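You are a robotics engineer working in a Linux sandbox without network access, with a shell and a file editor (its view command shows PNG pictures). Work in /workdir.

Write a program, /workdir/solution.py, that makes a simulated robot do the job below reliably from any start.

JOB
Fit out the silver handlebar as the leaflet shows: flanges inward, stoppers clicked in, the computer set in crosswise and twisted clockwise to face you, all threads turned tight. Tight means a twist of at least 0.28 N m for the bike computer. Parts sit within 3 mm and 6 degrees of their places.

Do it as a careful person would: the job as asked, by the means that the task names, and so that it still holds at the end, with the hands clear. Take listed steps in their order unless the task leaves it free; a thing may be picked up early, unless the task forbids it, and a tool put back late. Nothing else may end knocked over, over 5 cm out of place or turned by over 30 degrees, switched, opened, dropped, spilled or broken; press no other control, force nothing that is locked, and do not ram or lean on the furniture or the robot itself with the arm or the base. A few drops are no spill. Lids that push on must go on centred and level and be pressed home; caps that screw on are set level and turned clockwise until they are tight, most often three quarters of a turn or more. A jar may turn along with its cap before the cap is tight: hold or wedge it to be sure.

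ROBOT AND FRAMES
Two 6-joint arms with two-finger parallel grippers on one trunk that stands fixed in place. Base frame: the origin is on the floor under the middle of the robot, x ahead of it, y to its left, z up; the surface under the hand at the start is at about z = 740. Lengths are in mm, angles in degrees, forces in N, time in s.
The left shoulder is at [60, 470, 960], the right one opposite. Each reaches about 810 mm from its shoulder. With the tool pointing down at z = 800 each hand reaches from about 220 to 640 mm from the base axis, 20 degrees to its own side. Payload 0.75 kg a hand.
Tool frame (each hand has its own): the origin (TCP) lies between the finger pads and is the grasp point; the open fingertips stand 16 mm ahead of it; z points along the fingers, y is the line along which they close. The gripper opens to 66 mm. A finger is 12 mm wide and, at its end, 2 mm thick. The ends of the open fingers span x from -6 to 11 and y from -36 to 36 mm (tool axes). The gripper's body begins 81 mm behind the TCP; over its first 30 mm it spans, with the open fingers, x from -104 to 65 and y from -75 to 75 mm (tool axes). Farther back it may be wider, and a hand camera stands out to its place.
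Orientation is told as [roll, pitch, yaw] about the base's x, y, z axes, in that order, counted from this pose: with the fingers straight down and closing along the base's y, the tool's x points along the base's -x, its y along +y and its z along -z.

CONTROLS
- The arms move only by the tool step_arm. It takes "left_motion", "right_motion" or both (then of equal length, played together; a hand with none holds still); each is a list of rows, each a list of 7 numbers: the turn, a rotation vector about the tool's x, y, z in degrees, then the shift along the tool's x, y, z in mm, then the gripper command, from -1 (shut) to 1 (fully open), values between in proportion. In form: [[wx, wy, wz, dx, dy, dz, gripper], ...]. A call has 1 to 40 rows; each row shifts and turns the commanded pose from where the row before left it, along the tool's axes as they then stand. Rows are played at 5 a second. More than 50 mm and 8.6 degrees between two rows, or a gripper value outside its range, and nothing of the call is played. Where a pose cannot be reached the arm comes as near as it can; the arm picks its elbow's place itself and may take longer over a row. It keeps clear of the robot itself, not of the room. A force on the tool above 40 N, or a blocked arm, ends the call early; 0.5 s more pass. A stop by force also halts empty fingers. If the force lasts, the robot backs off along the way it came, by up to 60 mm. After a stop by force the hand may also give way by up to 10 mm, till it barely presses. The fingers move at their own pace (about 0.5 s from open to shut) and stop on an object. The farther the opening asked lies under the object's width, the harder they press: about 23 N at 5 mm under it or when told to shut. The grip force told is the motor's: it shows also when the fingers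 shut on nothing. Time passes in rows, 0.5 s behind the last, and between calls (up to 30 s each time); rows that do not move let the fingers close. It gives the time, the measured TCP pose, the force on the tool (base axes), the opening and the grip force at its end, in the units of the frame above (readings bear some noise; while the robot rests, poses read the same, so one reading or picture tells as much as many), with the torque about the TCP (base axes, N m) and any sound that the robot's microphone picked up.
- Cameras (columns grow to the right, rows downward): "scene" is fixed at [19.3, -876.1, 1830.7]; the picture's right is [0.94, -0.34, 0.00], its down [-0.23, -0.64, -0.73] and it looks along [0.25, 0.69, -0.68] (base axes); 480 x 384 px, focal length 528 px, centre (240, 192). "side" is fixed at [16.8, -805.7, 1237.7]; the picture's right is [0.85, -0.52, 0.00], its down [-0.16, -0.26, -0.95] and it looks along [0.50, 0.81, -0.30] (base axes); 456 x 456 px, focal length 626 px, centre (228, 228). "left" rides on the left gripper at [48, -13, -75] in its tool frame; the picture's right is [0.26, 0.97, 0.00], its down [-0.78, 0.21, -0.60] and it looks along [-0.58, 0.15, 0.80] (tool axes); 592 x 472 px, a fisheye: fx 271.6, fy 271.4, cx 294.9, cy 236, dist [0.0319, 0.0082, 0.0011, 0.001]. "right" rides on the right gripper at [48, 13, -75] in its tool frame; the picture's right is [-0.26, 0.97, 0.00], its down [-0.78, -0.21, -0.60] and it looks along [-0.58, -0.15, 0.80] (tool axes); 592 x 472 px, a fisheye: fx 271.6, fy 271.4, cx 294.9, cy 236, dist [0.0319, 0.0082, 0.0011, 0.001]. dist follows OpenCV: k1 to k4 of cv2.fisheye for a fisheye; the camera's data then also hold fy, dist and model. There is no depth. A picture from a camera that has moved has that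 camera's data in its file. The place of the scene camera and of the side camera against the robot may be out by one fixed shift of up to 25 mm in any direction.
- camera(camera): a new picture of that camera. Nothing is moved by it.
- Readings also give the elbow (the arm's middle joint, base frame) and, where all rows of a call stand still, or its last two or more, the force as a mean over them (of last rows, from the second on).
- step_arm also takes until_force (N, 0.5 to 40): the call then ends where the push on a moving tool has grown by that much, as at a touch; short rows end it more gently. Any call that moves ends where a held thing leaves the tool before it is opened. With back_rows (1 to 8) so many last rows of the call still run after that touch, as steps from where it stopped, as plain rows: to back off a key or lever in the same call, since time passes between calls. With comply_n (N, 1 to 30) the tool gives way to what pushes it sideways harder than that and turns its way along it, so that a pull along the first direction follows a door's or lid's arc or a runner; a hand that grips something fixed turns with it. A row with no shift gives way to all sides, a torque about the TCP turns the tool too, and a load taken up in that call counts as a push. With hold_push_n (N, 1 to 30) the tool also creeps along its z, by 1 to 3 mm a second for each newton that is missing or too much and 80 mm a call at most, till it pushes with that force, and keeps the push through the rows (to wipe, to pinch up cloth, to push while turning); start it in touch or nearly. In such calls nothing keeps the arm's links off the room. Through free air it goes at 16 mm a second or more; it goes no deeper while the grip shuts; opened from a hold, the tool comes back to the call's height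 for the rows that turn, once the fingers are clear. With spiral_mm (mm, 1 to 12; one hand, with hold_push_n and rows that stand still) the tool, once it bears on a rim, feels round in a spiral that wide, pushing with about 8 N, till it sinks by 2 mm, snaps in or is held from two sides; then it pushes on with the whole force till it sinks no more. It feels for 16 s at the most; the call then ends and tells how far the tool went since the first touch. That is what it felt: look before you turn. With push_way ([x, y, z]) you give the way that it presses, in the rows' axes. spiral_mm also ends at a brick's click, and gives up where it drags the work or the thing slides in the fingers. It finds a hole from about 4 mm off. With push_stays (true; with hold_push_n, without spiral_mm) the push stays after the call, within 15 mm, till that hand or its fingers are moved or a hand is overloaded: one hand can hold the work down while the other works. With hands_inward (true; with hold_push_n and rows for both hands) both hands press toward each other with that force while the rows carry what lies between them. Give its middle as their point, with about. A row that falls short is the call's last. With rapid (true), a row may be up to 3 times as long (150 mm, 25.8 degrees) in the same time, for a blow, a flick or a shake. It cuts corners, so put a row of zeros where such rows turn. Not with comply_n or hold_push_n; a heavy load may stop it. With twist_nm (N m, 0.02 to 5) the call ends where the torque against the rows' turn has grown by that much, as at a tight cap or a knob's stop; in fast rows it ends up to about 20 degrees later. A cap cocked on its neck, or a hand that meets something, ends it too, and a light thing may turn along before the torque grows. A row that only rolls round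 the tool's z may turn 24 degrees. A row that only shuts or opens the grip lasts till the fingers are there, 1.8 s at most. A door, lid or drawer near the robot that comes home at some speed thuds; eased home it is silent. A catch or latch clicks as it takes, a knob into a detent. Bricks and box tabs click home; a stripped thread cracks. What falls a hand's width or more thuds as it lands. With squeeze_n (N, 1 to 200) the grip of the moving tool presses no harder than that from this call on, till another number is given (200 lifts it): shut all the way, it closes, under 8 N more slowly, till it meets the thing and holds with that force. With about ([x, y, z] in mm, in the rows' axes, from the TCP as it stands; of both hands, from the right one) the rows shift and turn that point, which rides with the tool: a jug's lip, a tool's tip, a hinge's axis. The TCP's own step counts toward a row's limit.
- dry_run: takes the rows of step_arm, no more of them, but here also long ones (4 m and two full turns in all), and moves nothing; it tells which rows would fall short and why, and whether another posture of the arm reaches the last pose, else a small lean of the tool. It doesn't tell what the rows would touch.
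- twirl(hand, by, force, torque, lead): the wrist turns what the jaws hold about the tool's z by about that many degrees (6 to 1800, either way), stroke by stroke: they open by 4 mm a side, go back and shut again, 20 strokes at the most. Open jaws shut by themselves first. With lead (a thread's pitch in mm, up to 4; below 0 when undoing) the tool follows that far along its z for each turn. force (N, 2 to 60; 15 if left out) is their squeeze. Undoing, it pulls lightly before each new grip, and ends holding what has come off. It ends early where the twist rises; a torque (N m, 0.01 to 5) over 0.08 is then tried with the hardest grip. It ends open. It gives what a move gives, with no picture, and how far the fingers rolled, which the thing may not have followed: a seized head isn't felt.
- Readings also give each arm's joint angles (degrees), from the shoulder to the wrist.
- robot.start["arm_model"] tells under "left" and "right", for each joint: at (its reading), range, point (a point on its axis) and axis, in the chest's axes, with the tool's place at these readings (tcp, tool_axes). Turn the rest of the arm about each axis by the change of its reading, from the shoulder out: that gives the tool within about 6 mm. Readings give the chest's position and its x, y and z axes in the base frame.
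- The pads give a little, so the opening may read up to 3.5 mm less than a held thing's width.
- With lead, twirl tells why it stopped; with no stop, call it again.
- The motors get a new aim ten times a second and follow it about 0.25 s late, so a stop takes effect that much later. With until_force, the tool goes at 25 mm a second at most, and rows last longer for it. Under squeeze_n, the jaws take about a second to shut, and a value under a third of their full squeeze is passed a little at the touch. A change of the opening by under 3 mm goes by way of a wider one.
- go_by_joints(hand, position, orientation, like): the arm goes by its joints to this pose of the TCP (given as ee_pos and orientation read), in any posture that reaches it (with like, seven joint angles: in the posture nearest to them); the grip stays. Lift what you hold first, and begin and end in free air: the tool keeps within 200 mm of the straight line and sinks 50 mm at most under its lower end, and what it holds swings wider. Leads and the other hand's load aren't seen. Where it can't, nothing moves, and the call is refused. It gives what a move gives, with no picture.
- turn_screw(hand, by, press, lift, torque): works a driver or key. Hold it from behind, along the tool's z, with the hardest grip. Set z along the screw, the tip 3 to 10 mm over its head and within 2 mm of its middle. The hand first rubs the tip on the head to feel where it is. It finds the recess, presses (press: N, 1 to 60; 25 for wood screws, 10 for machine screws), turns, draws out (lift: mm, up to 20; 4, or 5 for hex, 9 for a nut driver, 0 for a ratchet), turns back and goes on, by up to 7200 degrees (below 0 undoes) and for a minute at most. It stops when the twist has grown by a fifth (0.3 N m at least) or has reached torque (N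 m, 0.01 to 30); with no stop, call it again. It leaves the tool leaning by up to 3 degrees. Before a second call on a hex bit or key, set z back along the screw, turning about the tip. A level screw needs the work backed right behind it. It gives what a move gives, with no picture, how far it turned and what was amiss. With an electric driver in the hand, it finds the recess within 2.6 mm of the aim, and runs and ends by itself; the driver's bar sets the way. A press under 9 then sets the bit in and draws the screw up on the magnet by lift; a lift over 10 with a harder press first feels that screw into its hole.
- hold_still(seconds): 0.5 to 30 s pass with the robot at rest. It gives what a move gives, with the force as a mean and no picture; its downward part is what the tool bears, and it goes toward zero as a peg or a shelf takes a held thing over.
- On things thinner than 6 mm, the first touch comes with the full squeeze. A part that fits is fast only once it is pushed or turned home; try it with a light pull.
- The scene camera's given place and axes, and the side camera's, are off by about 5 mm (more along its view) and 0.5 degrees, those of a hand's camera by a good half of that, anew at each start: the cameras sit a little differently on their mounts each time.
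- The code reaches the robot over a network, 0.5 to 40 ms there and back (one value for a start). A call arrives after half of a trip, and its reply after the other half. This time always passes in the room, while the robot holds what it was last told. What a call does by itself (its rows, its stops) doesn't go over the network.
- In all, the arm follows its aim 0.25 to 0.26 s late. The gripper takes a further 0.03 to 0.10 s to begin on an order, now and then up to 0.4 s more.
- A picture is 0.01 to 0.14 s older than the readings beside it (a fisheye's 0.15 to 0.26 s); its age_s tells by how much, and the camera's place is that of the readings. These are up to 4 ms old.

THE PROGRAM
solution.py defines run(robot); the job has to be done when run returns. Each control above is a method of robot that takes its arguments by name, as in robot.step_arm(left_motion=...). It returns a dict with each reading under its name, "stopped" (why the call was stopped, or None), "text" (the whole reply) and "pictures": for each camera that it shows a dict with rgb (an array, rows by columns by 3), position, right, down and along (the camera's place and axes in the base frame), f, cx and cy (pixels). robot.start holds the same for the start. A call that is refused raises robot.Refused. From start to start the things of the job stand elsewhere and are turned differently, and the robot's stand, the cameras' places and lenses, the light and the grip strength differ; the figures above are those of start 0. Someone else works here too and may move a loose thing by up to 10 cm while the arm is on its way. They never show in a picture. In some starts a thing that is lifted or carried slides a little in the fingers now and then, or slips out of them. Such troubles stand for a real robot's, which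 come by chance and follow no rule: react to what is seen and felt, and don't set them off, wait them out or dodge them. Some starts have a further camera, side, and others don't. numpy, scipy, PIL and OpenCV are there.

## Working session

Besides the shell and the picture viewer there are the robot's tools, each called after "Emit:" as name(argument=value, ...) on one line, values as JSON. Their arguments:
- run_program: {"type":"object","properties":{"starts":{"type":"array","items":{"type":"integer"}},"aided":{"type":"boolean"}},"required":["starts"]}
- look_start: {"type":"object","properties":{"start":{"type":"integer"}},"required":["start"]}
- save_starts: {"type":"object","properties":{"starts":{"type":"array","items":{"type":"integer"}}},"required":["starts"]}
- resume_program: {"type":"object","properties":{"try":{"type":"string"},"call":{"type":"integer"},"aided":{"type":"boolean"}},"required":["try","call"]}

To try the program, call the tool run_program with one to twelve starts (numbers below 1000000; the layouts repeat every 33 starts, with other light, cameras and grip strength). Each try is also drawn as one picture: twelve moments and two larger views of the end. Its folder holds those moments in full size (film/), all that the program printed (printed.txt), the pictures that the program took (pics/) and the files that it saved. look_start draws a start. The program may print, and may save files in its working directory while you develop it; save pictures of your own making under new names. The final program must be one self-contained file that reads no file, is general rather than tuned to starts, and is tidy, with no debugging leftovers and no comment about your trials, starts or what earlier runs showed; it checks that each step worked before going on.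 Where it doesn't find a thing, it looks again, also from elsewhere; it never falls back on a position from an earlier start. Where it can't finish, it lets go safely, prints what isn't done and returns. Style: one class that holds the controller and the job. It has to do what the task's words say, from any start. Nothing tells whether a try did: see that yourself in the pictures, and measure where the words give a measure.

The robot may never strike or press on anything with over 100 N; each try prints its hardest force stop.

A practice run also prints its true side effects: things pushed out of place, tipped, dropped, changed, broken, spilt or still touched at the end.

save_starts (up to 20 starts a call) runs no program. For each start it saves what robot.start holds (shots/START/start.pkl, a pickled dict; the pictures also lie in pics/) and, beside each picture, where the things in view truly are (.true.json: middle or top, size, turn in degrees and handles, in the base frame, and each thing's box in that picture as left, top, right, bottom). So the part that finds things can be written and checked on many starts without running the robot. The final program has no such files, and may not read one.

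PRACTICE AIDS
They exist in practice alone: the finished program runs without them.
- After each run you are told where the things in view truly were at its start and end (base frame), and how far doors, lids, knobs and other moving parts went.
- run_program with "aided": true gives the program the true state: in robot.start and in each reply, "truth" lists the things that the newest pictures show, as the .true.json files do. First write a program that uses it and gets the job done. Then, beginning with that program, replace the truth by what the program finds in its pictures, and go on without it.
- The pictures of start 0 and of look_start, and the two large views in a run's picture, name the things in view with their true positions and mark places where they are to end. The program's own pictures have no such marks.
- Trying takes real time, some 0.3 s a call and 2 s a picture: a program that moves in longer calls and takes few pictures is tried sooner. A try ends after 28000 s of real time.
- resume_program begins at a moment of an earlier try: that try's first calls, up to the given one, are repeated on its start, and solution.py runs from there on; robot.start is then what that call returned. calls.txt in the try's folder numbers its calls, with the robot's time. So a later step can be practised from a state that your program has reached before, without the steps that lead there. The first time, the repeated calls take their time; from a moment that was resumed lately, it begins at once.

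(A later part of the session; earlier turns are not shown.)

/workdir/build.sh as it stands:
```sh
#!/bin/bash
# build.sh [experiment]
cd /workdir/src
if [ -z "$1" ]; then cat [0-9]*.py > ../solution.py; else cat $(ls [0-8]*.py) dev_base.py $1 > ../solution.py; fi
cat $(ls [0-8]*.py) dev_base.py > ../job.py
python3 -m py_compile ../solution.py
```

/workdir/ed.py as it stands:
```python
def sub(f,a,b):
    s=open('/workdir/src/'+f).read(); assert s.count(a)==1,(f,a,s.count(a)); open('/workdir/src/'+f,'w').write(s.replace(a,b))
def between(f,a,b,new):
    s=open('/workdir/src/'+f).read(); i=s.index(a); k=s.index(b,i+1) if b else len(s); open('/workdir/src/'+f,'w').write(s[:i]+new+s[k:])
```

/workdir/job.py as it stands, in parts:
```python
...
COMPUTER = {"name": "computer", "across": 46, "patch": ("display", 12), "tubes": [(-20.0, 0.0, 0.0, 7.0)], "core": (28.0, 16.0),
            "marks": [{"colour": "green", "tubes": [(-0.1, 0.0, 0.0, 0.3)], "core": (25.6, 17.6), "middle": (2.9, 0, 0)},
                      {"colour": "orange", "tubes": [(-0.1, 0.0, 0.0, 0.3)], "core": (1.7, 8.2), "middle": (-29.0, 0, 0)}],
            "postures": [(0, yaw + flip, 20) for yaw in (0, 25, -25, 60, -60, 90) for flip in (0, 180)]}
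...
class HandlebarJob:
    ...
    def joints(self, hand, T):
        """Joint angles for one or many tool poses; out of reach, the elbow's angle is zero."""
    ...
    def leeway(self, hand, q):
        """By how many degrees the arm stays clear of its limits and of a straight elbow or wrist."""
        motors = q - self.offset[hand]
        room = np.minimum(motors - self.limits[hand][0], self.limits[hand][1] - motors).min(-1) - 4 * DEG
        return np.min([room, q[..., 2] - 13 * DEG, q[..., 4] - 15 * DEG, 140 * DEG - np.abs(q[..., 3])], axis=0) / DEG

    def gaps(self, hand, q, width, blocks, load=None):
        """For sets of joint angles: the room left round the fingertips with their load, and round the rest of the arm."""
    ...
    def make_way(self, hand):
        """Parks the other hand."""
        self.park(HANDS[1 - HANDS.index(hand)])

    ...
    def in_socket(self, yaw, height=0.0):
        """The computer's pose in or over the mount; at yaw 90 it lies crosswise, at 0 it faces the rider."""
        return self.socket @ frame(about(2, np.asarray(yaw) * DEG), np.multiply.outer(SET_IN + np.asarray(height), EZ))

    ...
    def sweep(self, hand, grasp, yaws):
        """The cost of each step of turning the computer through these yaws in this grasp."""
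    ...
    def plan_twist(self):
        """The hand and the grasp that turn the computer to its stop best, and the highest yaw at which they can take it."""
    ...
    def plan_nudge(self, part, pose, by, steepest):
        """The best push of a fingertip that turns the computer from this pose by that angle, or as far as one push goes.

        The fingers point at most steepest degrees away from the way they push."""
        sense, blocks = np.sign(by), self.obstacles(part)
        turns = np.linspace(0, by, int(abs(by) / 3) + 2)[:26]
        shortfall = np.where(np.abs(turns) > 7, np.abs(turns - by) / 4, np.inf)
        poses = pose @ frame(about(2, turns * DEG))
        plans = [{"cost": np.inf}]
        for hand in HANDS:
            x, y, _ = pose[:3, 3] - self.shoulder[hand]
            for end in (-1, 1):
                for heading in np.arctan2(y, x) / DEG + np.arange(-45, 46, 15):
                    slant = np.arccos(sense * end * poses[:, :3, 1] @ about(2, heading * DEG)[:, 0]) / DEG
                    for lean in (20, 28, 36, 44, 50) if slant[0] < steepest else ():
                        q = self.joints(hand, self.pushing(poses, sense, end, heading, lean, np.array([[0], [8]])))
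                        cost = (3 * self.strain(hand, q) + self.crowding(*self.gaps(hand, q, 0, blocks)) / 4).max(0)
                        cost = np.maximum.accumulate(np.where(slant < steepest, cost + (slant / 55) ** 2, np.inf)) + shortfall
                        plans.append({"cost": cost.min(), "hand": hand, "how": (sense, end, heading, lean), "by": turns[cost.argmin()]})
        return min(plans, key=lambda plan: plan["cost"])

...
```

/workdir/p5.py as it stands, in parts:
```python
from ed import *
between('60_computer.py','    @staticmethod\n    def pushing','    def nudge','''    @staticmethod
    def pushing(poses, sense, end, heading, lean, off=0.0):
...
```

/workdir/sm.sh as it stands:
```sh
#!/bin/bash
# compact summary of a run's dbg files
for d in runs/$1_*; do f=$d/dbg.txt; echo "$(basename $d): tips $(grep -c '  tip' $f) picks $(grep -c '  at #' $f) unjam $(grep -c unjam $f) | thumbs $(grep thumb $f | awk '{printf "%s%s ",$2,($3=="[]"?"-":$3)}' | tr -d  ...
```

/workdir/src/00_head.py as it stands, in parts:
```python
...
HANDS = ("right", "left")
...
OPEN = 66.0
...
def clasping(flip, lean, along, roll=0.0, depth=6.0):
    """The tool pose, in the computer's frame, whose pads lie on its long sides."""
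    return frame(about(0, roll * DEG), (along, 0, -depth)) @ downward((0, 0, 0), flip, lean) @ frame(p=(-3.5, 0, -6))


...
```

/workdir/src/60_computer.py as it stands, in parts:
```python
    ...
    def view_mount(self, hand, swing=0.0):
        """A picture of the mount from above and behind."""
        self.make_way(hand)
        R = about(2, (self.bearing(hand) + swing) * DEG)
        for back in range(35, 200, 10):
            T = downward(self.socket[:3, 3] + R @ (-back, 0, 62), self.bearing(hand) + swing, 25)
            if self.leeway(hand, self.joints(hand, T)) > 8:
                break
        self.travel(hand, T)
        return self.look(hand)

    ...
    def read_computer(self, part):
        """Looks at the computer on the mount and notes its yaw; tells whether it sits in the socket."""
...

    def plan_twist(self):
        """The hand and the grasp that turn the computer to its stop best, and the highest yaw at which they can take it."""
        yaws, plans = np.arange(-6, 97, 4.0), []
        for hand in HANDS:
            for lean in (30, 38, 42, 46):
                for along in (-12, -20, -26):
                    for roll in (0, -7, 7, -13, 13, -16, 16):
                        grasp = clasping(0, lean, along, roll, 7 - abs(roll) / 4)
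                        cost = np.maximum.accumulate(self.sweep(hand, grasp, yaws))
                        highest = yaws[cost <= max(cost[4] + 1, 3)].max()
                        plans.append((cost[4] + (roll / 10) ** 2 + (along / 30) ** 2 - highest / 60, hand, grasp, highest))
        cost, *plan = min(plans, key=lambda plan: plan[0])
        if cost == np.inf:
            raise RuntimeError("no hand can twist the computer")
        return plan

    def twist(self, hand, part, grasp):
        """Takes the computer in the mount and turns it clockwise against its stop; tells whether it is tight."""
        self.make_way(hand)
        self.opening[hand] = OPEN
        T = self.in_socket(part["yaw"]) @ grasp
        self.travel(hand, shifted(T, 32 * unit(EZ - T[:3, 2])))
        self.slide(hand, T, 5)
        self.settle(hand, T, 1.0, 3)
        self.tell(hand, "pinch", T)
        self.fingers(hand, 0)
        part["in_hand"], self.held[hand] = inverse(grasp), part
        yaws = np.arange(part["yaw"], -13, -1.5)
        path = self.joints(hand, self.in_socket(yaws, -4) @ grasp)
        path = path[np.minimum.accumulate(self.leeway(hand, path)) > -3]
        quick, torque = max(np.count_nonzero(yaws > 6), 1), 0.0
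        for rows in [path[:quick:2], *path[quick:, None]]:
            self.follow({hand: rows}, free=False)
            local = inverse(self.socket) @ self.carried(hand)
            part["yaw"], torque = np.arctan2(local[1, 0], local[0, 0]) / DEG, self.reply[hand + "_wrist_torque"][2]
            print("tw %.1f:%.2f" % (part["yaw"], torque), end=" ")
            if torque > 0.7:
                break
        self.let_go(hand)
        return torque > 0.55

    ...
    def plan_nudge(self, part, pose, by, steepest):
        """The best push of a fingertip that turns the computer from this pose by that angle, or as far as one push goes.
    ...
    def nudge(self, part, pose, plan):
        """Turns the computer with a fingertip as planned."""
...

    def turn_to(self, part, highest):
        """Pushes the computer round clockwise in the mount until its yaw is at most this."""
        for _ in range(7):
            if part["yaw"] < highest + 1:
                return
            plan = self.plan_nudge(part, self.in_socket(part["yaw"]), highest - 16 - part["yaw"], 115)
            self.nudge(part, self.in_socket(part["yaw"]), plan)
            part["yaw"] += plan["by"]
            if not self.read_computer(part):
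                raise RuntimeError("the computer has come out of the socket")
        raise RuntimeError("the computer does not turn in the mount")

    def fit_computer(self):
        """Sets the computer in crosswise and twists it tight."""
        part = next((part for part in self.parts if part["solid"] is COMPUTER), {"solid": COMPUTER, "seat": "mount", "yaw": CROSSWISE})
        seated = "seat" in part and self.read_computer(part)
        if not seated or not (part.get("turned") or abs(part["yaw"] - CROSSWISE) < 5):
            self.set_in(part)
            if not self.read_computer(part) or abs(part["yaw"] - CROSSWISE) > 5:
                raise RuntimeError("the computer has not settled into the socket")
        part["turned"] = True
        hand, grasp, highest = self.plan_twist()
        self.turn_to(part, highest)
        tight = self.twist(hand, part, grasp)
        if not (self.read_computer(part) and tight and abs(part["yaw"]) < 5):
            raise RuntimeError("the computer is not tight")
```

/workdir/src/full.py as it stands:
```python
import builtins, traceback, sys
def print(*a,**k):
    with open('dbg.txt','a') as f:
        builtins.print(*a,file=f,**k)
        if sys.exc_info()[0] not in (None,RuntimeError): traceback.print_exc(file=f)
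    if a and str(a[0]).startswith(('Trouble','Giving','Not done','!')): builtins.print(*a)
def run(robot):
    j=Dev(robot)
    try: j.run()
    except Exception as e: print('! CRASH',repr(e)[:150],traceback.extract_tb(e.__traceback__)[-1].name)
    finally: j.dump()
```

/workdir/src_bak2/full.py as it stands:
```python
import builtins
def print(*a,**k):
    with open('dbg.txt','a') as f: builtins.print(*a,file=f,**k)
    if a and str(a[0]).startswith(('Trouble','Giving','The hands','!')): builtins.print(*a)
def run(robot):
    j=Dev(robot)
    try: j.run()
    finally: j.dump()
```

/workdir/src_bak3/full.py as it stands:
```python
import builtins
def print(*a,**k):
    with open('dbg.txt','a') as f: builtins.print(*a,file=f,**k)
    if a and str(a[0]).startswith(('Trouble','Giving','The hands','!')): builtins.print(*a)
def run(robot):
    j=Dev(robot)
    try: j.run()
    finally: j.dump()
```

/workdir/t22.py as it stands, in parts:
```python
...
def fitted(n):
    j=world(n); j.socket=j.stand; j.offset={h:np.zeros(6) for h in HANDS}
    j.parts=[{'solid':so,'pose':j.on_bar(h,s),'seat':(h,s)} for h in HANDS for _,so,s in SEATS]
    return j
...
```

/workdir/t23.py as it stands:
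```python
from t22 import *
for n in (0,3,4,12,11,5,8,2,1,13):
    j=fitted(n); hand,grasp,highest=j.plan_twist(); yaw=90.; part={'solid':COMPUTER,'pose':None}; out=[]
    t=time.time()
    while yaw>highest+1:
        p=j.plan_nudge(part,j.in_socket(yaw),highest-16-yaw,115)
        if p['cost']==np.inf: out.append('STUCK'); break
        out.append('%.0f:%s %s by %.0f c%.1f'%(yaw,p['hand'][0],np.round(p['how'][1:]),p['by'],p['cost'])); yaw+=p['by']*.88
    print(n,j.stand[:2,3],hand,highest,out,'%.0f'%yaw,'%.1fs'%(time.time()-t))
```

```bash
cd /workdir && cat ed.py && python3 - <<'E'
from ed import *
sub('60_computer','np.arange(-45, 46, 15)','np.arange(-40, 41, 10)')
sub('60_computer','(20, 28, 36, 44, 50) if','(20, 28, 36, 43, 48, 52, 56) if')
sub('60_computer','np.abs(turns - by) / 4, np.inf)','np.abs(turns - by) / 3, np.inf)')
E
./build.sh full.py; python3 t23.py
```

```text
def sub(f,a,b):
    s=open('/workdir/src/'+f).read(); assert s.count(a)==1,(f,a,s.count(a)); open('/workdir/src/'+f,'w').write(s.replace(a,b))
def between(f,a,b,new):
    s=open('/workdir/src/'+f).read(); i=s.index(a); k=s.index(b,i+1) if b else len(s); open('/workdir/src/'+f,'w').write(s[:i]+new+s[k:])
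0 [670.  85.] left 10.0 ['90:l [  1. -32.  44.] by -73 c8.3', '26:l [  1. -47.  50.] by -32 c4.1'] -2 0.7s
3 [620.  85.] left 18.0 ['90:l [  1. -35.  36.] by -73 c4.2', '25:l [  1. -50.  44.] by -23 c0.5'] 5 0.6s
4 [620.  35.] left 10.0 ['90:l [  1. -23.  44.] by -73 c7.3', '26:l [  1. -53.  50.] by -32 c1.6'] -2 0.7s
12 [670. -65.] right 38.0 ['90:r [ 1. 49. 50.] by -15 c18.6', '77:r [ 1. 49. 50.] by -9 c19.1', '69:r [ 1. 34. 44.] by -9 c21.5', '62:r [ 1. 34. 50.] by -8 c18.2', '54:r [ 1. 19. 50.] by -9 c21.8', '46:r [-1. 49. 50.] by -24 c10.3'] 25 1.7s
11 [ 670. -115.] right 58.0 ['90:r [ 1. 15. 44.] by -48 c5.9'] 48 0.3s
5 [620. -15.] right 54.0 ['90:l [  1. -41.  44.] by -52 c1.7'] 44 0.3s
8 [620. -65.] right 70.0 ['90:r [ 1. 21. 44.] by -36 c2.5'] 58 0.3s
2 [ 620. -115.] right 54.0 ['90:r [ 1. 17. 44.] by -52 c1.7'] 44 0.3s
1 [570. -15.] right 82.0 ['90:l [  1. -29.  36.] by -24 c0.3'] 69 0.2s
13 [ 570. -115.] right 82.0 ['90:r [  1. -10.  36.] by -24 c0.1'] 69 0.2sTraceback (most recent call last):
  File "<stdin>", line 2, in <module>
  File "/workdir/ed.py", line 2, in sub
    s=open('/workdir/src/'+f).read(); assert s.count(a)==1,(f,a,s.count(a)); open('/workdir/src/'+f,'w').write(s.replace(a,b))
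      ~~~~^^^^^^^^^^^^^^^^^^^
FileNotFoundError: [Errno 2] No such file or directory: '/workdir/src/60_computer'
```

```bash
cd /workdir && python3 - <<'E'
from ed import *
sub('60_computer.py','np.arange(-45, 46, 15)','np.arange(-40, 41, 10)')
sub('60_computer.py','(20, 28, 36, 44, 50) if','(20, 28, 36, 43, 48, 52, 56) if')
sub('60_computer.py','np.abs(turns - by) / 4, np.inf)','np.abs(turns - by) / 3, np.inf)')
E
./build.sh full.py; python3 t23.py
```

```text
0 [670.  85.] left 10.0 ['90:l [  1. -32.  43.] by -73 c9.9', '26:l [  1. -32.  48.] by -32 c3.7'] -2 1.6s
3 [620.  85.] left 18.0 ['90:l [  1. -35.  36.] by -73 c5.4', '25:l [  1. -55.  48.] by -23 c0.4'] 5 1.5s
4 [620.  35.] left 10.0 ['90:l [  1. -58.  43.] by -73 c9.2', '26:l [  1. -58.  52.] by -32 c1.9'] -2 1.4s
12 [670. -65.] right 38.0 ['90:r [ 1. 34. 48.] by -33 c20.7', '61:r [ 1. 34. 48.] by -8 c21.3', 'STUCK'] 54 1.5s
11 [ 670. -115.] right 58.0 ['90:r [ 1. 20. 48.] by -48 c5.5'] 48 0.5s
5 [620. -15.] right 54.0 ['90:l [  1. -41.  43.] by -52 c2.1'] 44 0.5s
8 [620. -65.] right 70.0 ['90:r [ 1. 26. 43.] by -36 c2.3'] 58 0.4s
2 [ 620. -115.] right 54.0 ['90:r [ 1. 12. 43.] by -52 c1.5'] 44 0.6s
1 [570. -15.] right 82.0 ['90:l [  1. -24.  36.] by -24 c0.2'] 69 0.4s
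13 [ 570. -115.] right 82.0 ['90:r [ 1. -5. 36.] by -24 c0.1'] 69 0.4s
```

```bash
cd /workdir && cat > t28.py <<'E'
from t22 import *
for n in (12,0,4,11):
    j=fitted(n); hand,grasp,highest=j.plan_twist(); yaws=np.arange(-6,97,4.)
    q=j.joints(hand,j.in_socket(yaws)@grasp); t,b=j.gaps(hand,q,56,j.fixtures)
    print(n,hand,highest); print(' '.join('%d:%.0f/%.0f,%.0f'%a for a in zip(yaws,j.leeway(hand,q),t,b) if a[1]>-6))
    for y in (90,80,70,60,50,40,30,20):
        best=[]
        for hand in HANDS:
          for lean in (30,38,42,46,50,54):
            for along in (-12,-20,-26):
              for roll in (0,-7,7,-13,13,-16,16):
                g=clasping(0,lean,along,roll,7-abs(roll)/4)
                q=j.joints(hand,j.in_socket(np.array([y,y-15]))@g); t,b=j.gaps(hand,q,56,j.fixtures)
                best.append((round(j.sweep(hand,g,np.array([y,y-15])).max(),1),hand,lean,along,roll,j.leeway(hand,q).min().round(),t.min().round(),b.min().round()))
        print('  ',y,*min(best))
E
python3 t28.py
```

```text
12 right 38.0
-6:2/4,15 -2:6/5,16 2:8/7,19 6:9/8,20 10:10/8,22 14:10/8,22 18:10/8,23 22:10/8,25 26:10/8,24 30:9/8,24 34:7/8,24 38:5/8,26 42:-0/8,28
   90 inf left 30 -26 -16 -13.0 28.0 37.0
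   80 3.3 right 50 -20 -16 3.0 4.0 7.0
   70 2.7 right 46 -26 -7 5.0 8.0 9.0
   60 1.7 right 50 -26 7 7.0 10.0 14.0
   50 0.9 right 46 -26 7 11.0 11.0 17.0
   40 0.4 right 46 -26 7 15.0 11.0 17.0
   30 0.4 right 42 -26 13 14.0 7.0 21.0
   20 0.8 right 42 -20 16 11.0 4.0 19.0
0 left 10.0
-6:14/11,19 -2:13/11,16 2:11/11,14 6:9/11,13 10:6/11,13 14:1/11,12
   90 inf left 30 -26 -16 -13.0 -7.0 8.0
   80 inf left 30 -26 -16 -13.0 -8.0 5.0
   70 inf left 30 -26 -16 -13.0 -7.0 4.0
   60 inf left 30 -26 -16 -13.0 -15.0 4.0
   50 inf left 30 -26 -16 -13.0 -12.0 6.0
   40 inf left 30 -26 -16 -13.0 -9.0 8.0
   30 inf left 30 -26 -16 -13.0 1.0 7.0
   20 7.1 left 46 -26 -16 2.0 7.0 4.0
4 left 10.0
-6:16/11,19 -2:15/11,16 2:13/11,14 6:10/11,13 10:7/11,13 14:3/11,12
   90 inf left 30 -26 -16 -13.0 -9.0 8.0
   80 3.8 right 54 -26 -13 2.0 3.0 6.0
   70 3.4 right 54 -26 0 3.0 8.0 7.0
   60 2.4 right 50 -26 7 5.0 10.0 14.0
   50 1.3 right 50 -26 7 10.0 11.0 14.0
   40 1.2 right 46 -26 13 9.0 12.0 20.0
   30 1.8 right 46 -26 16 8.0 6.0 16.0
   20 6.1 right 46 -26 16 0.0 2.0 11.0
11 right 58.0
-6:10/6,15 -2:12/8,16 2:14/9,18 6:15/10,18 10:16/10,19 14:17/10,20 18:17/10,22 22:17/10,24 26:17/10,24 30:17/10,23 34:16/10,22 38:15/10,22 42:14/10,22 46:13/10,22 50:11/10,22 54:9/10,23 58:5/9,21 62:-5/8,18
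   90 inf left 30 -26 -16 -13.0 38.0 49.0
   80 1.6 right 38 -20 -16 9.0 3.0 11.0
   70 1.2 right 42 -20 -7 10.0 8.0 12.0
   60 0.6 right 50 -20 7 12.0 11.0 15.0
   50 0.2 right 42 -26 7 15.0 12.0 19.0
   40 0.1 right 38 -26 7 16.0 13.0 22.0
   30 0.0 right 38 -26 7 18.0 8.0 22.0
   20 0.1 right 38 -20 13 17.0 4.0 23.0
```

```bash
cd /workdir && python3 - <<'E'
from ed import *
f='60_computer.py'
between(f,'    def plan_twist','        self.make_way(hand)\n        self.opening[hand] = OPEN\n        T = self.in_socket(part["yaw"]) @ grasp','''    def plan_twist(self, lowest):
        """The hand and the grasp that turn the computer down to this yaw best, and the highest yaw at which they can take it."""
        yaws, plans = lowest + np.arange(0, 103, 4.0), []
        for hand in HANDS:
            for lean in (30, 38, 42, 46):
                for along in (-12, -20, -26):
                    for roll in (0, -7, 7, -13, 13, -16, 16):
                        grasp = clasping(0, lean, along, roll, 7 - abs(roll) / 4)
                        cost = np.maximum.accumulate(self.sweep(hand, grasp, yaws))
                        highest = yaws[cost <= max(cost[4] + 1, 3)].max()
                        plans.append({"cost": cost[4] + (roll / 10) ** 2 + (along / 30) ** 2 - highest / 60,
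                                      "hand": hand, "grasp": grasp, "highest": highest})
        return min(plans, key=lambda plan: plan["cost"])

    def twist(self, part, plan, lowest):
        """Takes the computer in the mount and turns it clockwise to this yaw or against its stop; tells whether it is tight."""
        hand, grasp = plan["hand"], plan["grasp"]
''')
sub(f,'np.arange(part["yaw"], -13, -1.5)','np.arange(part["yaw"], lowest, -1.5)')
between(f,'    def turn_to','    def fit_computer','''    def turn_to(self, part, highest):
        """Turns the computer clockwise in the mount until its yaw is at most this, with a fingertip or, if that is hard, in a pinch."""
        pinch = self.plan_twist(highest - 12)
        for _ in range(7):
            if part["yaw"] < highest + 1:
                return
            plan = self.plan_nudge(part, self.in_socket(part["yaw"]), highest - 16 - part["yaw"], 115)
            if plan["cost"] > pinch["cost"] + 10 and part["yaw"] < pinch["highest"] + 1:
                self.twist(part, pinch, highest - 14)
            else:
                self.nudge(part, self.in_socket(part["yaw"]), plan)
                part["yaw"] += plan["by"]
            if not self.read_computer(part):
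                raise RuntimeError("the computer has come out of the socket")
        raise RuntimeError("the computer does not turn in the mount")

''')
sub(f,'''        hand, grasp, highest = self.plan_twist()
        self.turn_to(part, highest)
        tight = self.twist(hand, part, grasp)
''','''        plan = self.plan_twist(-6)
        if plan["cost"] == np.inf:
            raise RuntimeError("no hand can twist the computer")
        self.turn_to(part, plan["highest"])
        tight = self.twist(part, plan, -13)
''')
E
cat > t23.py <<'E'
from t22 import *
for n in (0,3,4,12,11,5,8,2,1,13):
    j=fitted(n); P=j.plan_twist(-6); highest=P['highest']; yaw=90.; part={'solid':COMPUTER,'pose':None}; out=[]
    t=time.time(); pinch=j.plan_twist(highest-12)
    while yaw>highest+1:
        p=j.plan_nudge(part,j.in_socket(yaw),highest-16-yaw,115)
        if p['cost']>pinch['cost']+10 and yaw<pinch['highest']+1: out.append('%.0f pinch'%yaw); yaw=highest-12; continue
        if p['cost']==np.inf: out.append('STUCK'); break
        out.append('%.0f:%s %s by %.0f c%.1f'%(yaw,p['hand'][0],np.round(p['how'][1:]),p['by'],p['cost'])); yaw+=p['by']*.88
    print(n,j.stand[:2,3],P['hand'],highest,'pinch %.1f %d'%(pinch['cost'],pinch['highest']),out,'%.0f'%yaw,'%.1fs'%(time.time()-t))
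E
./build.sh full.py; python3 t23.py; cat src/e9.py
```

```text
0 [670.  85.] left 10.0 pinch 5.9 14 ['90:l [  1. -32.  43.] by -73 c9.9', '26:l [  1. -32.  48.] by -32 c3.7'] -2 1.4s
3 [620.  85.] left 18.0 pinch 2.7 26 ['90:l [  1. -35.  36.] by -73 c5.4', '25:l [  1. -55.  48.] by -23 c0.4'] 5 1.1s
4 [620.  35.] left 10.0 pinch 5.4 14 ['90:l [  1. -58.  43.] by -73 c9.2', '26:l [  1. -58.  52.] by -32 c1.9'] -2 1.2s
12 [670. -65.] right 38.0 pinch 0.6 58 ['90:r [ 1. 34. 48.] by -33 c20.7', '61:r [ 1. 34. 48.] by -8 c21.3', '54 pinch'] 26 1.6s
11 [ 670. -115.] right 58.0 pinch 0.2 66 ['90:r [ 1. 20. 48.] by -48 c5.5'] 48 0.6s
5 [620. -15.] right 54.0 pinch 0.1 70 ['90:l [  1. -41.  43.] by -52 c2.1'] 44 0.6s
8 [620. -65.] right 70.0 pinch -0.4 82 ['90:r [ 1. 26. 43.] by -36 c2.3'] 58 0.5s
2 [ 620. -115.] right 54.0 pinch -0.3 66 ['90:r [ 1. 12. 43.] by -52 c1.5'] 44 0.7s
1 [570. -15.] right 82.0 pinch -0.6 98 ['90:l [  1. -24.  36.] by -24 c0.2'] 69 0.4s
13 [ 570. -115.] right 82.0 pinch -0.3 98 ['90:r [ 1. -5. 36.] by -24 c0.1'] 69 0.4s
def run(robot):
    j=Dev(robot)
    try: body(j)
    finally: j.dump()
def body(j):
    j.get_bearings(); j.mark('cal'); print([p['solid']['name'][:3] for p in j.parts])
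    j.parts=[p for p in j.parts]
    j.fit_computer()
```

```bash
cd /workdir && python3 mock.py 035_start4 2>&1 | tail -4
```

```text
  force 0.0 -2.0
  pushed right 50 [ 1.  1. -5. 36.] #139 [ 1.29  1.15 -0.39  0.09 -0.08 -0.02] F [-0.1, -0.1, 0.5] w 28
  at #147 [ 0.29  0.72  4.74  0.39 -0.23 -0.08] F [-0.1, -0.1, 0.5] w 62.0
no hand can get at the computer
```

Emit:
run_program(starts=[12,18,0,14,15], aided=true)

```text
start 12: the program ran to its end; ended at 637 s after 473 calls; force stops 0; side effects: none; picture: runs/039_start12/film.png
truly, at the start (base frame, mm): lock collar middle [457.0, 339.0, 772.0], turned -168.0 degrees; lock collar middle [499.0, 156.0, 772.0], turned 13.0 degrees; flanged grip middle [478.0, 247.0, 772.0], turned 8.0 degrees; lock collar middle [396.0, -120.0, 772.0], turned -173.0 degrees; lock collar middle [423.0, -306.0, 772.0], turned 8.0 degrees; flanged grip middle [410.0, -214.0, 772.0], turned 4.0 degrees; bar end stopper middle [383.0, 53.0, 753.0], turned 12.0 degrees; bar end stopper middle [512.0, -294.0, 753.0], turned -84.0 degrees; bike computer middle [405.0, -43.0, 750.0], turned -169.0 degrees; left grip rest middle [486.0, 211.0, 756.0], turned -77.0 degrees; right grip rest middle [415.0, -251.0, 756.0], turned -82.0 degrees; handlebar leaflet middle [721.0, -152.0, 873.0], turned -90.0 degrees
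truly, at the end (base frame, mm): lock collar middle [577.0, 166.0, 865.0], turned 6.0 degrees; lock collar middle [564.0, 288.0, 865.0], turned 6.0 degrees; flanged grip middle [571.0, 227.0, 865.0], turned 6.0 degrees; lock collar middle [577.0, -296.0, 865.0], turned -6.0 degrees; lock collar middle [564.0, -418.0, 865.0], turned -7.0 degrees; flanged grip middle [571.0, -357.0, 865.0], turned -6.0 degrees; bar end stopper middle [564.0, 289.0, 865.0], turned -174.0 degrees; bar end stopper middle [564.0, -419.0, 865.0], turned 174.0 degrees; bike computer middle [668.0, -65.0, 887.0], turned -90.0 degrees; finned pad middle [500.0, -611.0, 771.0], turned -90.0 degrees; eleven tooth sprocket middle [398.0, 707.0, 766.0], turned -90.0 degrees; finned pad middle [500.0, -663.0, 771.0], turned -90.0 degrees; pad board middle [500.0, -635.0, 752.0], turned -90.0 degrees; right grip rest middle [413.0, -251.0, 756.0], turned -82.0 degrees; spacer board middle [470.0, 750.0, 754.0], turned -90.0 degrees; left grip rest middle [488.0, 212.0, 756.0], turned -77.0 degrees

start 18: the program ran to its end; ended at 651 s after 496 calls; force stops 0; side effects: none; picture: runs/039_start18/film.png
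truly, at the start (base frame, mm): lock collar middle [386.0, 298.0, 772.0], turned -179.0 degrees; lock collar middle [393.0, 110.0, 772.0], turned 2.0 degrees; flanged grip middle [389.0, 204.0, 772.0], turned -2.0 degrees; lock collar middle [450.0, -158.0, 772.0], turned 179.0 degrees; lock collar middle [450.0, -346.0, 772.0], turned 0.0 degrees; flanged grip middle [450.0, -253.0, 772.0], turned -4.0 degrees; bar end stopper middle [525.0, 287.0, 753.0], turned 56.0 degrees; bar end stopper middle [513.0, -377.0, 753.0], turned -136.0 degrees; bike computer middle [370.0, -257.0, 750.0], turned 160.0 degrees; left grip rest middle [391.0, 167.0, 756.0], turned -88.0 degrees; right grip rest middle [450.0, -290.0, 756.0], turned -90.0 degrees
truly, at the end (base frame, mm): lock collar middle [577.0, 166.0, 865.0], turned 6.0 degrees; lock collar middle [564.0, 288.0, 865.0], turned 6.0 degrees; flanged grip middle [571.0, 227.0, 865.0], turned 6.0 degrees; lock collar middle [577.0, -296.0, 865.0], turned -6.0 degrees; lock collar middle [564.0, -418.0, 865.0], turned -6.0 degrees; flanged grip middle [571.0, -357.0, 865.0], turned -6.0 degrees; bar end stopper middle [564.0, 289.0, 865.0], turned -174.0 degrees; bar end stopper middle [564.0, -419.0, 865.0], turned -6.0 degrees; bike computer middle [668.0, -65.0, 887.0], turned -91.0 degrees; cassette lockring middle [398.0, 622.0, 765.0], turned -90.0 degrees; finned pad middle [500.0, -611.0, 771.0], turned -90.0 degrees; finned pad middle [500.0, -663.0, 771.0], turned -90.0 degrees; pad board middle [500.0, -635.0, 752.0], turned -90.0 degrees; right grip rest middle [450.0, -290.0, 756.0], turned -90.0 degrees; spacer board middle [470.0, 750.0, 754.0], turned -90.0 degrees; left grip rest middle [390.0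, 167.0, 756.0], turned -88.0 degrees
Trouble: the stopper is not where it was.

start 0: the program ran to its end; ended at 732 s after 582 calls; force stops 0; side effects: none; picture: runs/039_start0/film.png
truly, at the start (base frame, mm): lock collar middle [373.0, 439.0, 772.0], turned -162.0 degrees; lock collar middle [435.0, 262.0, 772.0], turned 19.0 degrees; flanged grip middle [404.0, 350.0, 772.0], turned 15.0 degrees; lock collar middle [510.0, -16.0, 772.0], turned 171.0 degrees; lock collar middle [484.0, -202.0, 772.0], turned -8.0 degrees; flanged grip middle [497.0, -110.0, 772.0], turned -12.0 degrees; bar end stopper middle [419.0, 508.0, 753.0], turned -96.0 degrees; bar end stopper middle [383.0, -91.0, 753.0], turned -2.0 degrees; bike computer middle [405.0, 74.0, 750.0], turned -35.0 degrees; finned pad middle [500.0, -461.0, 771.0], turned -90.0 degrees; finned pad middle [500.0, -513.0, 771.0], turned -90.0 degrees; pad board middle [500.0, -485.0, 752.0], turned -90.0 degrees; left grip rest middle [417.0, 315.0, 756.0], turned -71.0 degrees; pin board middle [500.0, -755.0, 754.0], turned -90.0 degrees; cassette lockring middle [398.0, 772.0, 765.0], turned -90.0 degrees; right grip rest middle [492.0, -146.0, 756.0], turned -98.0 degrees
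truly, at the end (base frame, mm): lock collar middle [577.0, 316.0, 865.0], turned 6.0 degrees; lock collar middle [564.0, 438.0, 865.0], turned 6.0 degrees; flanged grip middle [571.0, 377.0, 865.0], turned 6.0 degrees; lock collar middle [577.0, -146.0, 865.0], turned 174.0 degrees; lock collar middle [564.0, -268.0, 865.0], turned 174.0 degrees; flanged grip middle [571.0, -207.0, 865.0], turned 174.0 degrees; bar end stopper middle [564.0, 439.0, 865.0], turned -174.0 degrees; bar end stopper middle [564.0, -269.0, 865.0], turned 174.0 degrees; bike computer middle [668.0, 85.0, 887.0], turned -90.0 degrees; finned pad middle [500.0, -513.0, 771.0], turned -90.0 degrees; finned pad middle [500.0, -461.0, 771.0], turned -90.0 degrees; pad board middle [500.0, -485.0, 752.0], turned -90.0 degrees; left grip rest middle [416.0, 314.0, 756.0], turned -71.0 degrees; cassette lockring middle [398.0, 772.0, 765.0], turned -90.0 degrees; pin board middle [500.0, -755.0, 754.0], turned -90.0 degrees
Trouble: the fingers did not close on the computer.
Trouble: the computer slipped out of the left hand.
Trouble: the left hand was stopped on its way.

start 14: the program ran to its end; ended at 750 s after 536 calls; force stops 0; side effects: none; picture: runs/039_start14/film.png
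truly, at the start (base frame, mm): lock collar middle [478.0, 454.0, 772.0], turned 177.0 degrees; lock collar middle [471.0, 266.0, 772.0], turned -2.0 degrees; flanged grip middle [475.0, 359.0, 772.0], turned -7.0 degrees; lock collar middle [311.0, -17.0, 772.0], turned -164.0 degrees; lock collar middle [368.0, -196.0, 772.0], turned 18.0 degrees; flanged grip middle [340.0, -107.0, 772.0], turned 13.0 degrees; bar end stopper middle [335.0, 211.0, 753.0], turned 103.0 degrees; bar end stopper middle [347.0, -294.0, 753.0], turned -82.0 degrees; bike computer middle [487.0, -149.0, 750.0], turned 19.0 degrees; right grip rest middle [351.0, -142.0, 756.0], turned -72.0 degrees; handlebar leaflet middle [710.0, -84.0, 873.0], turned -87.0 degrees; left grip rest middle [474.0, 322.0, 756.0], turned -92.0 degrees
truly, at the end (base frame, mm): lock collar middle [527.0, 266.0, 865.0], turned 6.0 degrees; lock collar middle [514.0, 388.0, 865.0], turned 6.0 degrees; flanged grip middle [521.0, 327.0, 865.0], turned 6.0 degrees; lock collar middle [527.0, -196.0, 865.0], turned -6.0 degrees; lock collar middle [514.0, -318.0, 865.0], turned -6.0 degrees; flanged grip middle [521.0, -257.0, 865.0], turned -6.0 degrees; bar end stopper middle [514.0, 389.0, 865.0], turned 6.0 degrees; bar end stopper middle [514.0, -319.0, 865.0], turned 174.0 degrees; bike computer middle [618.0, 35.0, 887.0], turned -89.0 degrees; finned pad middle [450.0, -511.0, 771.0], turned -90.0 degrees; finned pad middle [450.0, -563.0, 771.0], turned -90.0 degrees; pad board middle [450.0, -535.0, 752.0], turned -90.0 degrees; cassette lockring middle [348.0, 722.0, 765.0], turned -90.0 degrees; left grip rest middle [475.0, 322.0, 756.0], turned -91.0 degrees; eleven tooth sprocket middle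 [348.0, 807.0, 766.0], turned -90.0 degrees
Trouble: the computer is not where it was.

start 15: the program ran to its end; ended at 902 s after 631 calls; force stops 0; side effects: none; picture: runs/039_start15/film.png
truly, at the start (base frame, mm): lock collar middle [339.0, 396.0, 772.0], turned -169.0 degrees; lock collar middle [378.0, 212.0, 772.0], turned 12.0 degrees; flanged grip middle [359.0, 304.0, 772.0], turned 8.0 degrees; lock collar middle [346.0, -120.0, 772.0], turned 176.0 degrees; lock collar middle [337.0, -308.0, 772.0], turned -3.0 degrees; flanged grip middle [342.0, -214.0, 772.0], turned -7.0 degrees; bar end stopper middle [288.0, -70.0, 753.0], turned -90.0 degrees; bar end stopper middle [410.0, -220.0, 753.0], turned -26.0 degrees; bike computer middle [358.0, 0.0, 750.0], turned 4.0 degrees; left grip rest middle [366.0, 268.0, 756.0], turned -78.0 degrees; right grip rest middle [340.0, -251.0, 756.0], turned -93.0 degrees
truly, at the end (base frame, mm): lock collar middle [477.0, 216.0, 865.0], turned 6.0 degrees; lock collar middle [464.0, 338.0, 865.0], turned 6.0 degrees; flanged grip middle [471.0, 277.0, 865.0], turned -174.0 degrees; lock collar middle [477.0, -246.0, 865.0], turned -6.0 degrees; lock collar middle [465.0, -368.0, 865.0], turned 174.0 degrees; flanged grip middle [471.0, -307.0, 865.0], turned -3.0 degrees; bar end stopper middle [464.0, 339.0, 865.0], turned -174.0 degrees; bar end stopper middle [464.0, -369.0, 865.0], turned 174.0 degrees; bike computer middle [568.0, -15.0, 887.0], turned -89.0 degrees; finned pad middle [400.0, -561.0, 771.0], turned -90.0 degrees; finned pad middle [400.0, -613.0, 771.0], turned -90.0 degrees; pad board middle [400.0, -585.0, 752.0], turned -90.0 degrees;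 cassette lockring middle [298.0, 672.0, 765.0], turned -90.0 degrees; right grip rest middle [341.0, -251.0, 756.0], turned -92.0 degrees; left grip rest middle [365.0, 267.0, 756.0], turned -77.0 degrees; eleven tooth sprocket middle [298.0, 757.0, 766.0], turned -90.0 degrees
Trouble: the computer is not where it was.
Trouble: the computer is not where it was.
Trouble: the computer is not where it was.
```

```bash
cd /workdir; ./sm.sh 039; for s in 0 14 15; do echo == $s; sed -n '/Fitted the left stopper/,$p' runs/039_start$s/dbg.txt | cut -c1-220; done
```

```text
039_start0: tips 8 picks 10 unjam 4 | thumbs 9snap 9snap  | gaps 2.9 1.0 1.1 2.2 1.6 5.6 0.0 7.1 0.7 -1.0 1.3 1.4 5.6 0.1  | over 2 reads 90.3 20.7 12.6 8.2 0.2 
039_start12: tips 8 picks 10 unjam 4 | thumbs 9snap 9snap  | gaps 4.4 1.1 -0.1 1.9 1.7 4.9 0.8 6.3 1.0 1.2 1.9 1.4 5.6 0.1  | over 2 reads 90.5 62.2 54.2 33.1 0.2 
039_start14: tips 8 picks 10 unjam 1 | thumbs 9snap 9snap  | gaps 3.9 1.0 -0.2 2.0 1.2 5.4 0.1 6.3 1.2 -0.8 2.2 2.0 2.7 0.3  | over 2 reads 90.9 27.2 7.4 1.1 
039_start15: tips 8 picks 9 unjam 0 | thumbs 9snap 9snap  | gaps 8.4 1.2 -0.1 1.7 1.5 5.9 0.2 5.4 0.1 -1.1 2.0 1.2 5.4 -0.3  | over 2 reads 91.4 64.5 1.2 
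039_start18: tips 8 picks 9 unjam 2 | thumbs 9snap 9snap  | gaps 4.6 0.8 -0.5 1.9 1.3 6.4 0.3 4.2 0.8 1.8 2.0 1.5 3.7 0.2  | over 3 reads 89.8 53.0 27.3 -0.5 
== 0
Fitted the left stopper.
MARK step8 call 379 t 481.2
  at #389 [-0.19 -0.48  0.02 -0.07 -0.02 -0.07] F [-2.1, 3.2, -0.4] w 61.7
Trouble: the fingers did not close on the computer.
  at #448 [-0.48  0.11 -0.8  -0.03  0.08 -0.  ] F [-2.3, 1.5, 1.5] w 61.6
  over 26 #455 [ 0.52 -0.85 -0.36 -0.19 -0.54 -0.27] F [-1.9, 1.3, 0.9] w 45.4
  over 26 #463 [ 0.44  0.15  0.11  0.01 -0.5  -0.11] F [10.6, -5.3, 0.4] w 45.4
  read 90.3 [ 0.    0.13 -0.22] [-0.12 -0.36] 1.0 ([668.0, 85.0, 888.0], 0.0, 0)
  force 1.8962143442968824 0.37928628641923307
  pushed left -74 [ -1.   1. -52.  48.] #489 [ 2.96  2.58  2.39 -0.2  -0.5   0.47] F [-0.9, 1.7, 1.6] w 0.0
  read 20.7 [-0.27  0.33 -0.39] [ 0.03 -0.32] 1.0 ([668.0, 85.0, 887.0], -70.0, 0)
  force 2.7300953507650756 0.19911124931225022
  pushed left -23 [ -1.   1. -42.  48.] #504 [ 2.12  1.13 11.   -0.53 -0.87  0.03] F [-10.7, 7.5, 2.3] w 0.0
  read 12.6 [-0.56  0.34 -0.45] [ 0.24 -0.43] 0.9999267 ([668.0, 85.0, 887.0], -78.0, 0)
  pinch #514 [ 0.31 -0.69  6.23 -0.06 -0.15 -0.15] F [-1.6, 0.8, -3.0] w 66.0
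tw 7.3:0.57 Trouble: the computer slipped out of the left hand.
  STOPPED 518 stopped in row 1 (left hand): the held thing left the tool; the commanded pose is now the measured one
Trouble: the left hand was stopped on its way.
  read 8.2 [-0.82  0.29 -0.62] [ 0.21 -0.45] 1.0 ([668.0, 85.0, 887.0], -82.0, 0)
  pinch #568 [-0.19  0.47 -0.27 -0.14  0.16  0.3 ] F [-0.9, 0.2, 1.0] w 65.8
tw 8.7:0.27 tw 6.0:0.44 tw 4.4:0.37 tw 3.2:0.47 tw 1.5:0.44 tw 0.0:0.58 tw -1.4:0.72   read 0.2 [-0.46  0.19 -0.45] [ 0.24 -0.27] 1.0 ([668.0, 85.0, 887.0], -90.0, 0)
Fitted the computer.
MARK step9 call 581 t 727.7
== 14
Fitted the left stopper.
MARK step8 call 355 t 497.2
  force 0.0 0.03417797319132204
  pushed right 30 [ 1. -1. -3. 36.] #366 [-0.08  1.04  0.41  0.29 -0.09 -0.11] F [-3.0, -1.6, 1.9] w 0.1
  at #378 [-0.77 -0.14 -0.48  0.04  0.07  0.08] F [-3.5, -2.8, 1.5] w 62.0
Trouble: the computer is not where it was.
  at #453 [-0.07 -0.35  0.27 -0.04  0.07 -0.04] F [1.0, -2.4, -1.4] w 61.7
  over 12 #460 [-0.25 -0.44 -0.25 -0.15  0.28 -0.17] F [0.2, 0.9, 1.3] w 45.2
  over 12 #468 [-0.37 -0.15 -0.2   0.03  0.04 -0.15] F [-3.7, 1.1, 0.0] w 45.2
  read 90.9 [0.18 0.46 0.37] [ 0.32 -0.29] 1.0 ([618.0, 35.0, 888.0], 1.0, 0)
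  force 2.0132386347648157 1.7893316183398156
  pushed left -73 [ -1.   1. -58.  43.] #492 [ 5.88  3.12  4.56 -0.17 -0.75  0.5 ] F [5.7, -0.8, 1.1] w 0.1
  read 27.2 [-0.36  0.6   0.04] [0.26 0.01] 1.0 ([618.0, 35.0, 887.0], -63.0, 0)
  force 11.10895505462491 -2.0
  pushed left -33 [ -1.   1. -58.  52.] #513 [-1.    3.74 -8.38  0.81  0.55 -0.11] F [-2.3, 10.2, -9.3] w 0.2
  read 7.4 [-0.58  0.27 -0.16] [0.33 0.14] 1.0 ([618.0, 35.0, 887.0], -82.0, 0)
  pinch #523 [-1.58 -0.59  1.4  -0.04  0.09 -0.1 ] F [-6.2, 5.5, -0.5] w 66.3
tw 7.3:0.41 tw 5.6:0.35 tw 4.0:0.35 tw 2.9:0.47 tw 1.5:0.44 tw 0.3:0.81   read 1.1 [-0.42  0.7  -0.19] [0.16 0.04] 1.0 ([618.0, 35.0, 887.0], -89.0, 0)
Fitted the computer.
MARK step9 call 535 t 745.1
== 15
Fitted the left stopper.
MARK step8 call 351 t 497.6
  force 5.380306600482102 2.4690824255053716
  pushed right 50 [ 1. -1. 17. 43.] #365 [-25.37  21.91   3.2    1.26   0.43   3.45] F [-13.3, -8.5, 5.0] w 0.0
Trouble: the computer is not where it was.
  force 6.819665399035037 3.0
  pushed right 50 [ 1. -1. 18. 43.] #432 [-26.77  22.34   3.98   1.48   0.36   3.6 ] F [-14.7, -8.3, 5.5] w 0.0
Trouble: the computer is not where it was.
  force 5.566455843724361 2.638048007187945
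  pushed right 50 [ 1. -1. 18. 43.] #498 [-27.36  21.93   0.29   0.99   0.58   3.3 ] F [-12.3, -6.2, 3.6] w 0.0
Trouble: the computer is not where it was.
  at #567 [ 0.18  0.23 -0.82  0.24  0.06 -0.3 ] F [0.9, 0.9, -2.3] w 62.1
  over 18 #578 [-0.21 -0.33 -0.27 -0.03 -0.1   0.04] F [9.2, -7.4, -1.3] w 45.2
  over 18 #587 [ 0.06 -0.57  0.18 -0.07 -0.23 -0.09] F [7.2, -6.3, -1.2] w 45.2
  read 91.4 [ 1.02 -0.23  1.05] [-0.28  0.33] 1.0 ([568.0, -15.0, 888.0], 1.0, 0)
  force 1.2268638180866014 -0.15259694327812667
  pushed left -29 [ -1.   1. -24.  36.] #607 [-2.9  -1.38 -1.4   0.05  0.31 -0.14] F [-7.0, 6.3, -0.3] w 0.0
  read 64.5 [0.86 0.48 0.99] [-0.12  0.54] 1.0 ([568.0, -15.0, 888.0], -25.0, 0)
  pinch #618 [-1.13  0.59  0.85  0.01  0.13  0.4 ] F [1.6, 1.4, 0.3] w 65.8
tw 8.0:0.33 tw 4.8:0.34 tw 3.7:0.33 tw 2.0:0.30 tw 0.9:0.58 tw -0.3:0.74   read 1.2 [0.22 1.06 0.51] [-0.31 -0.17] 1.0 ([568.0, -15.0, 887.0], -89.0, 0)
Fitted the computer.
MARK step9 call 630 t 897.5
```

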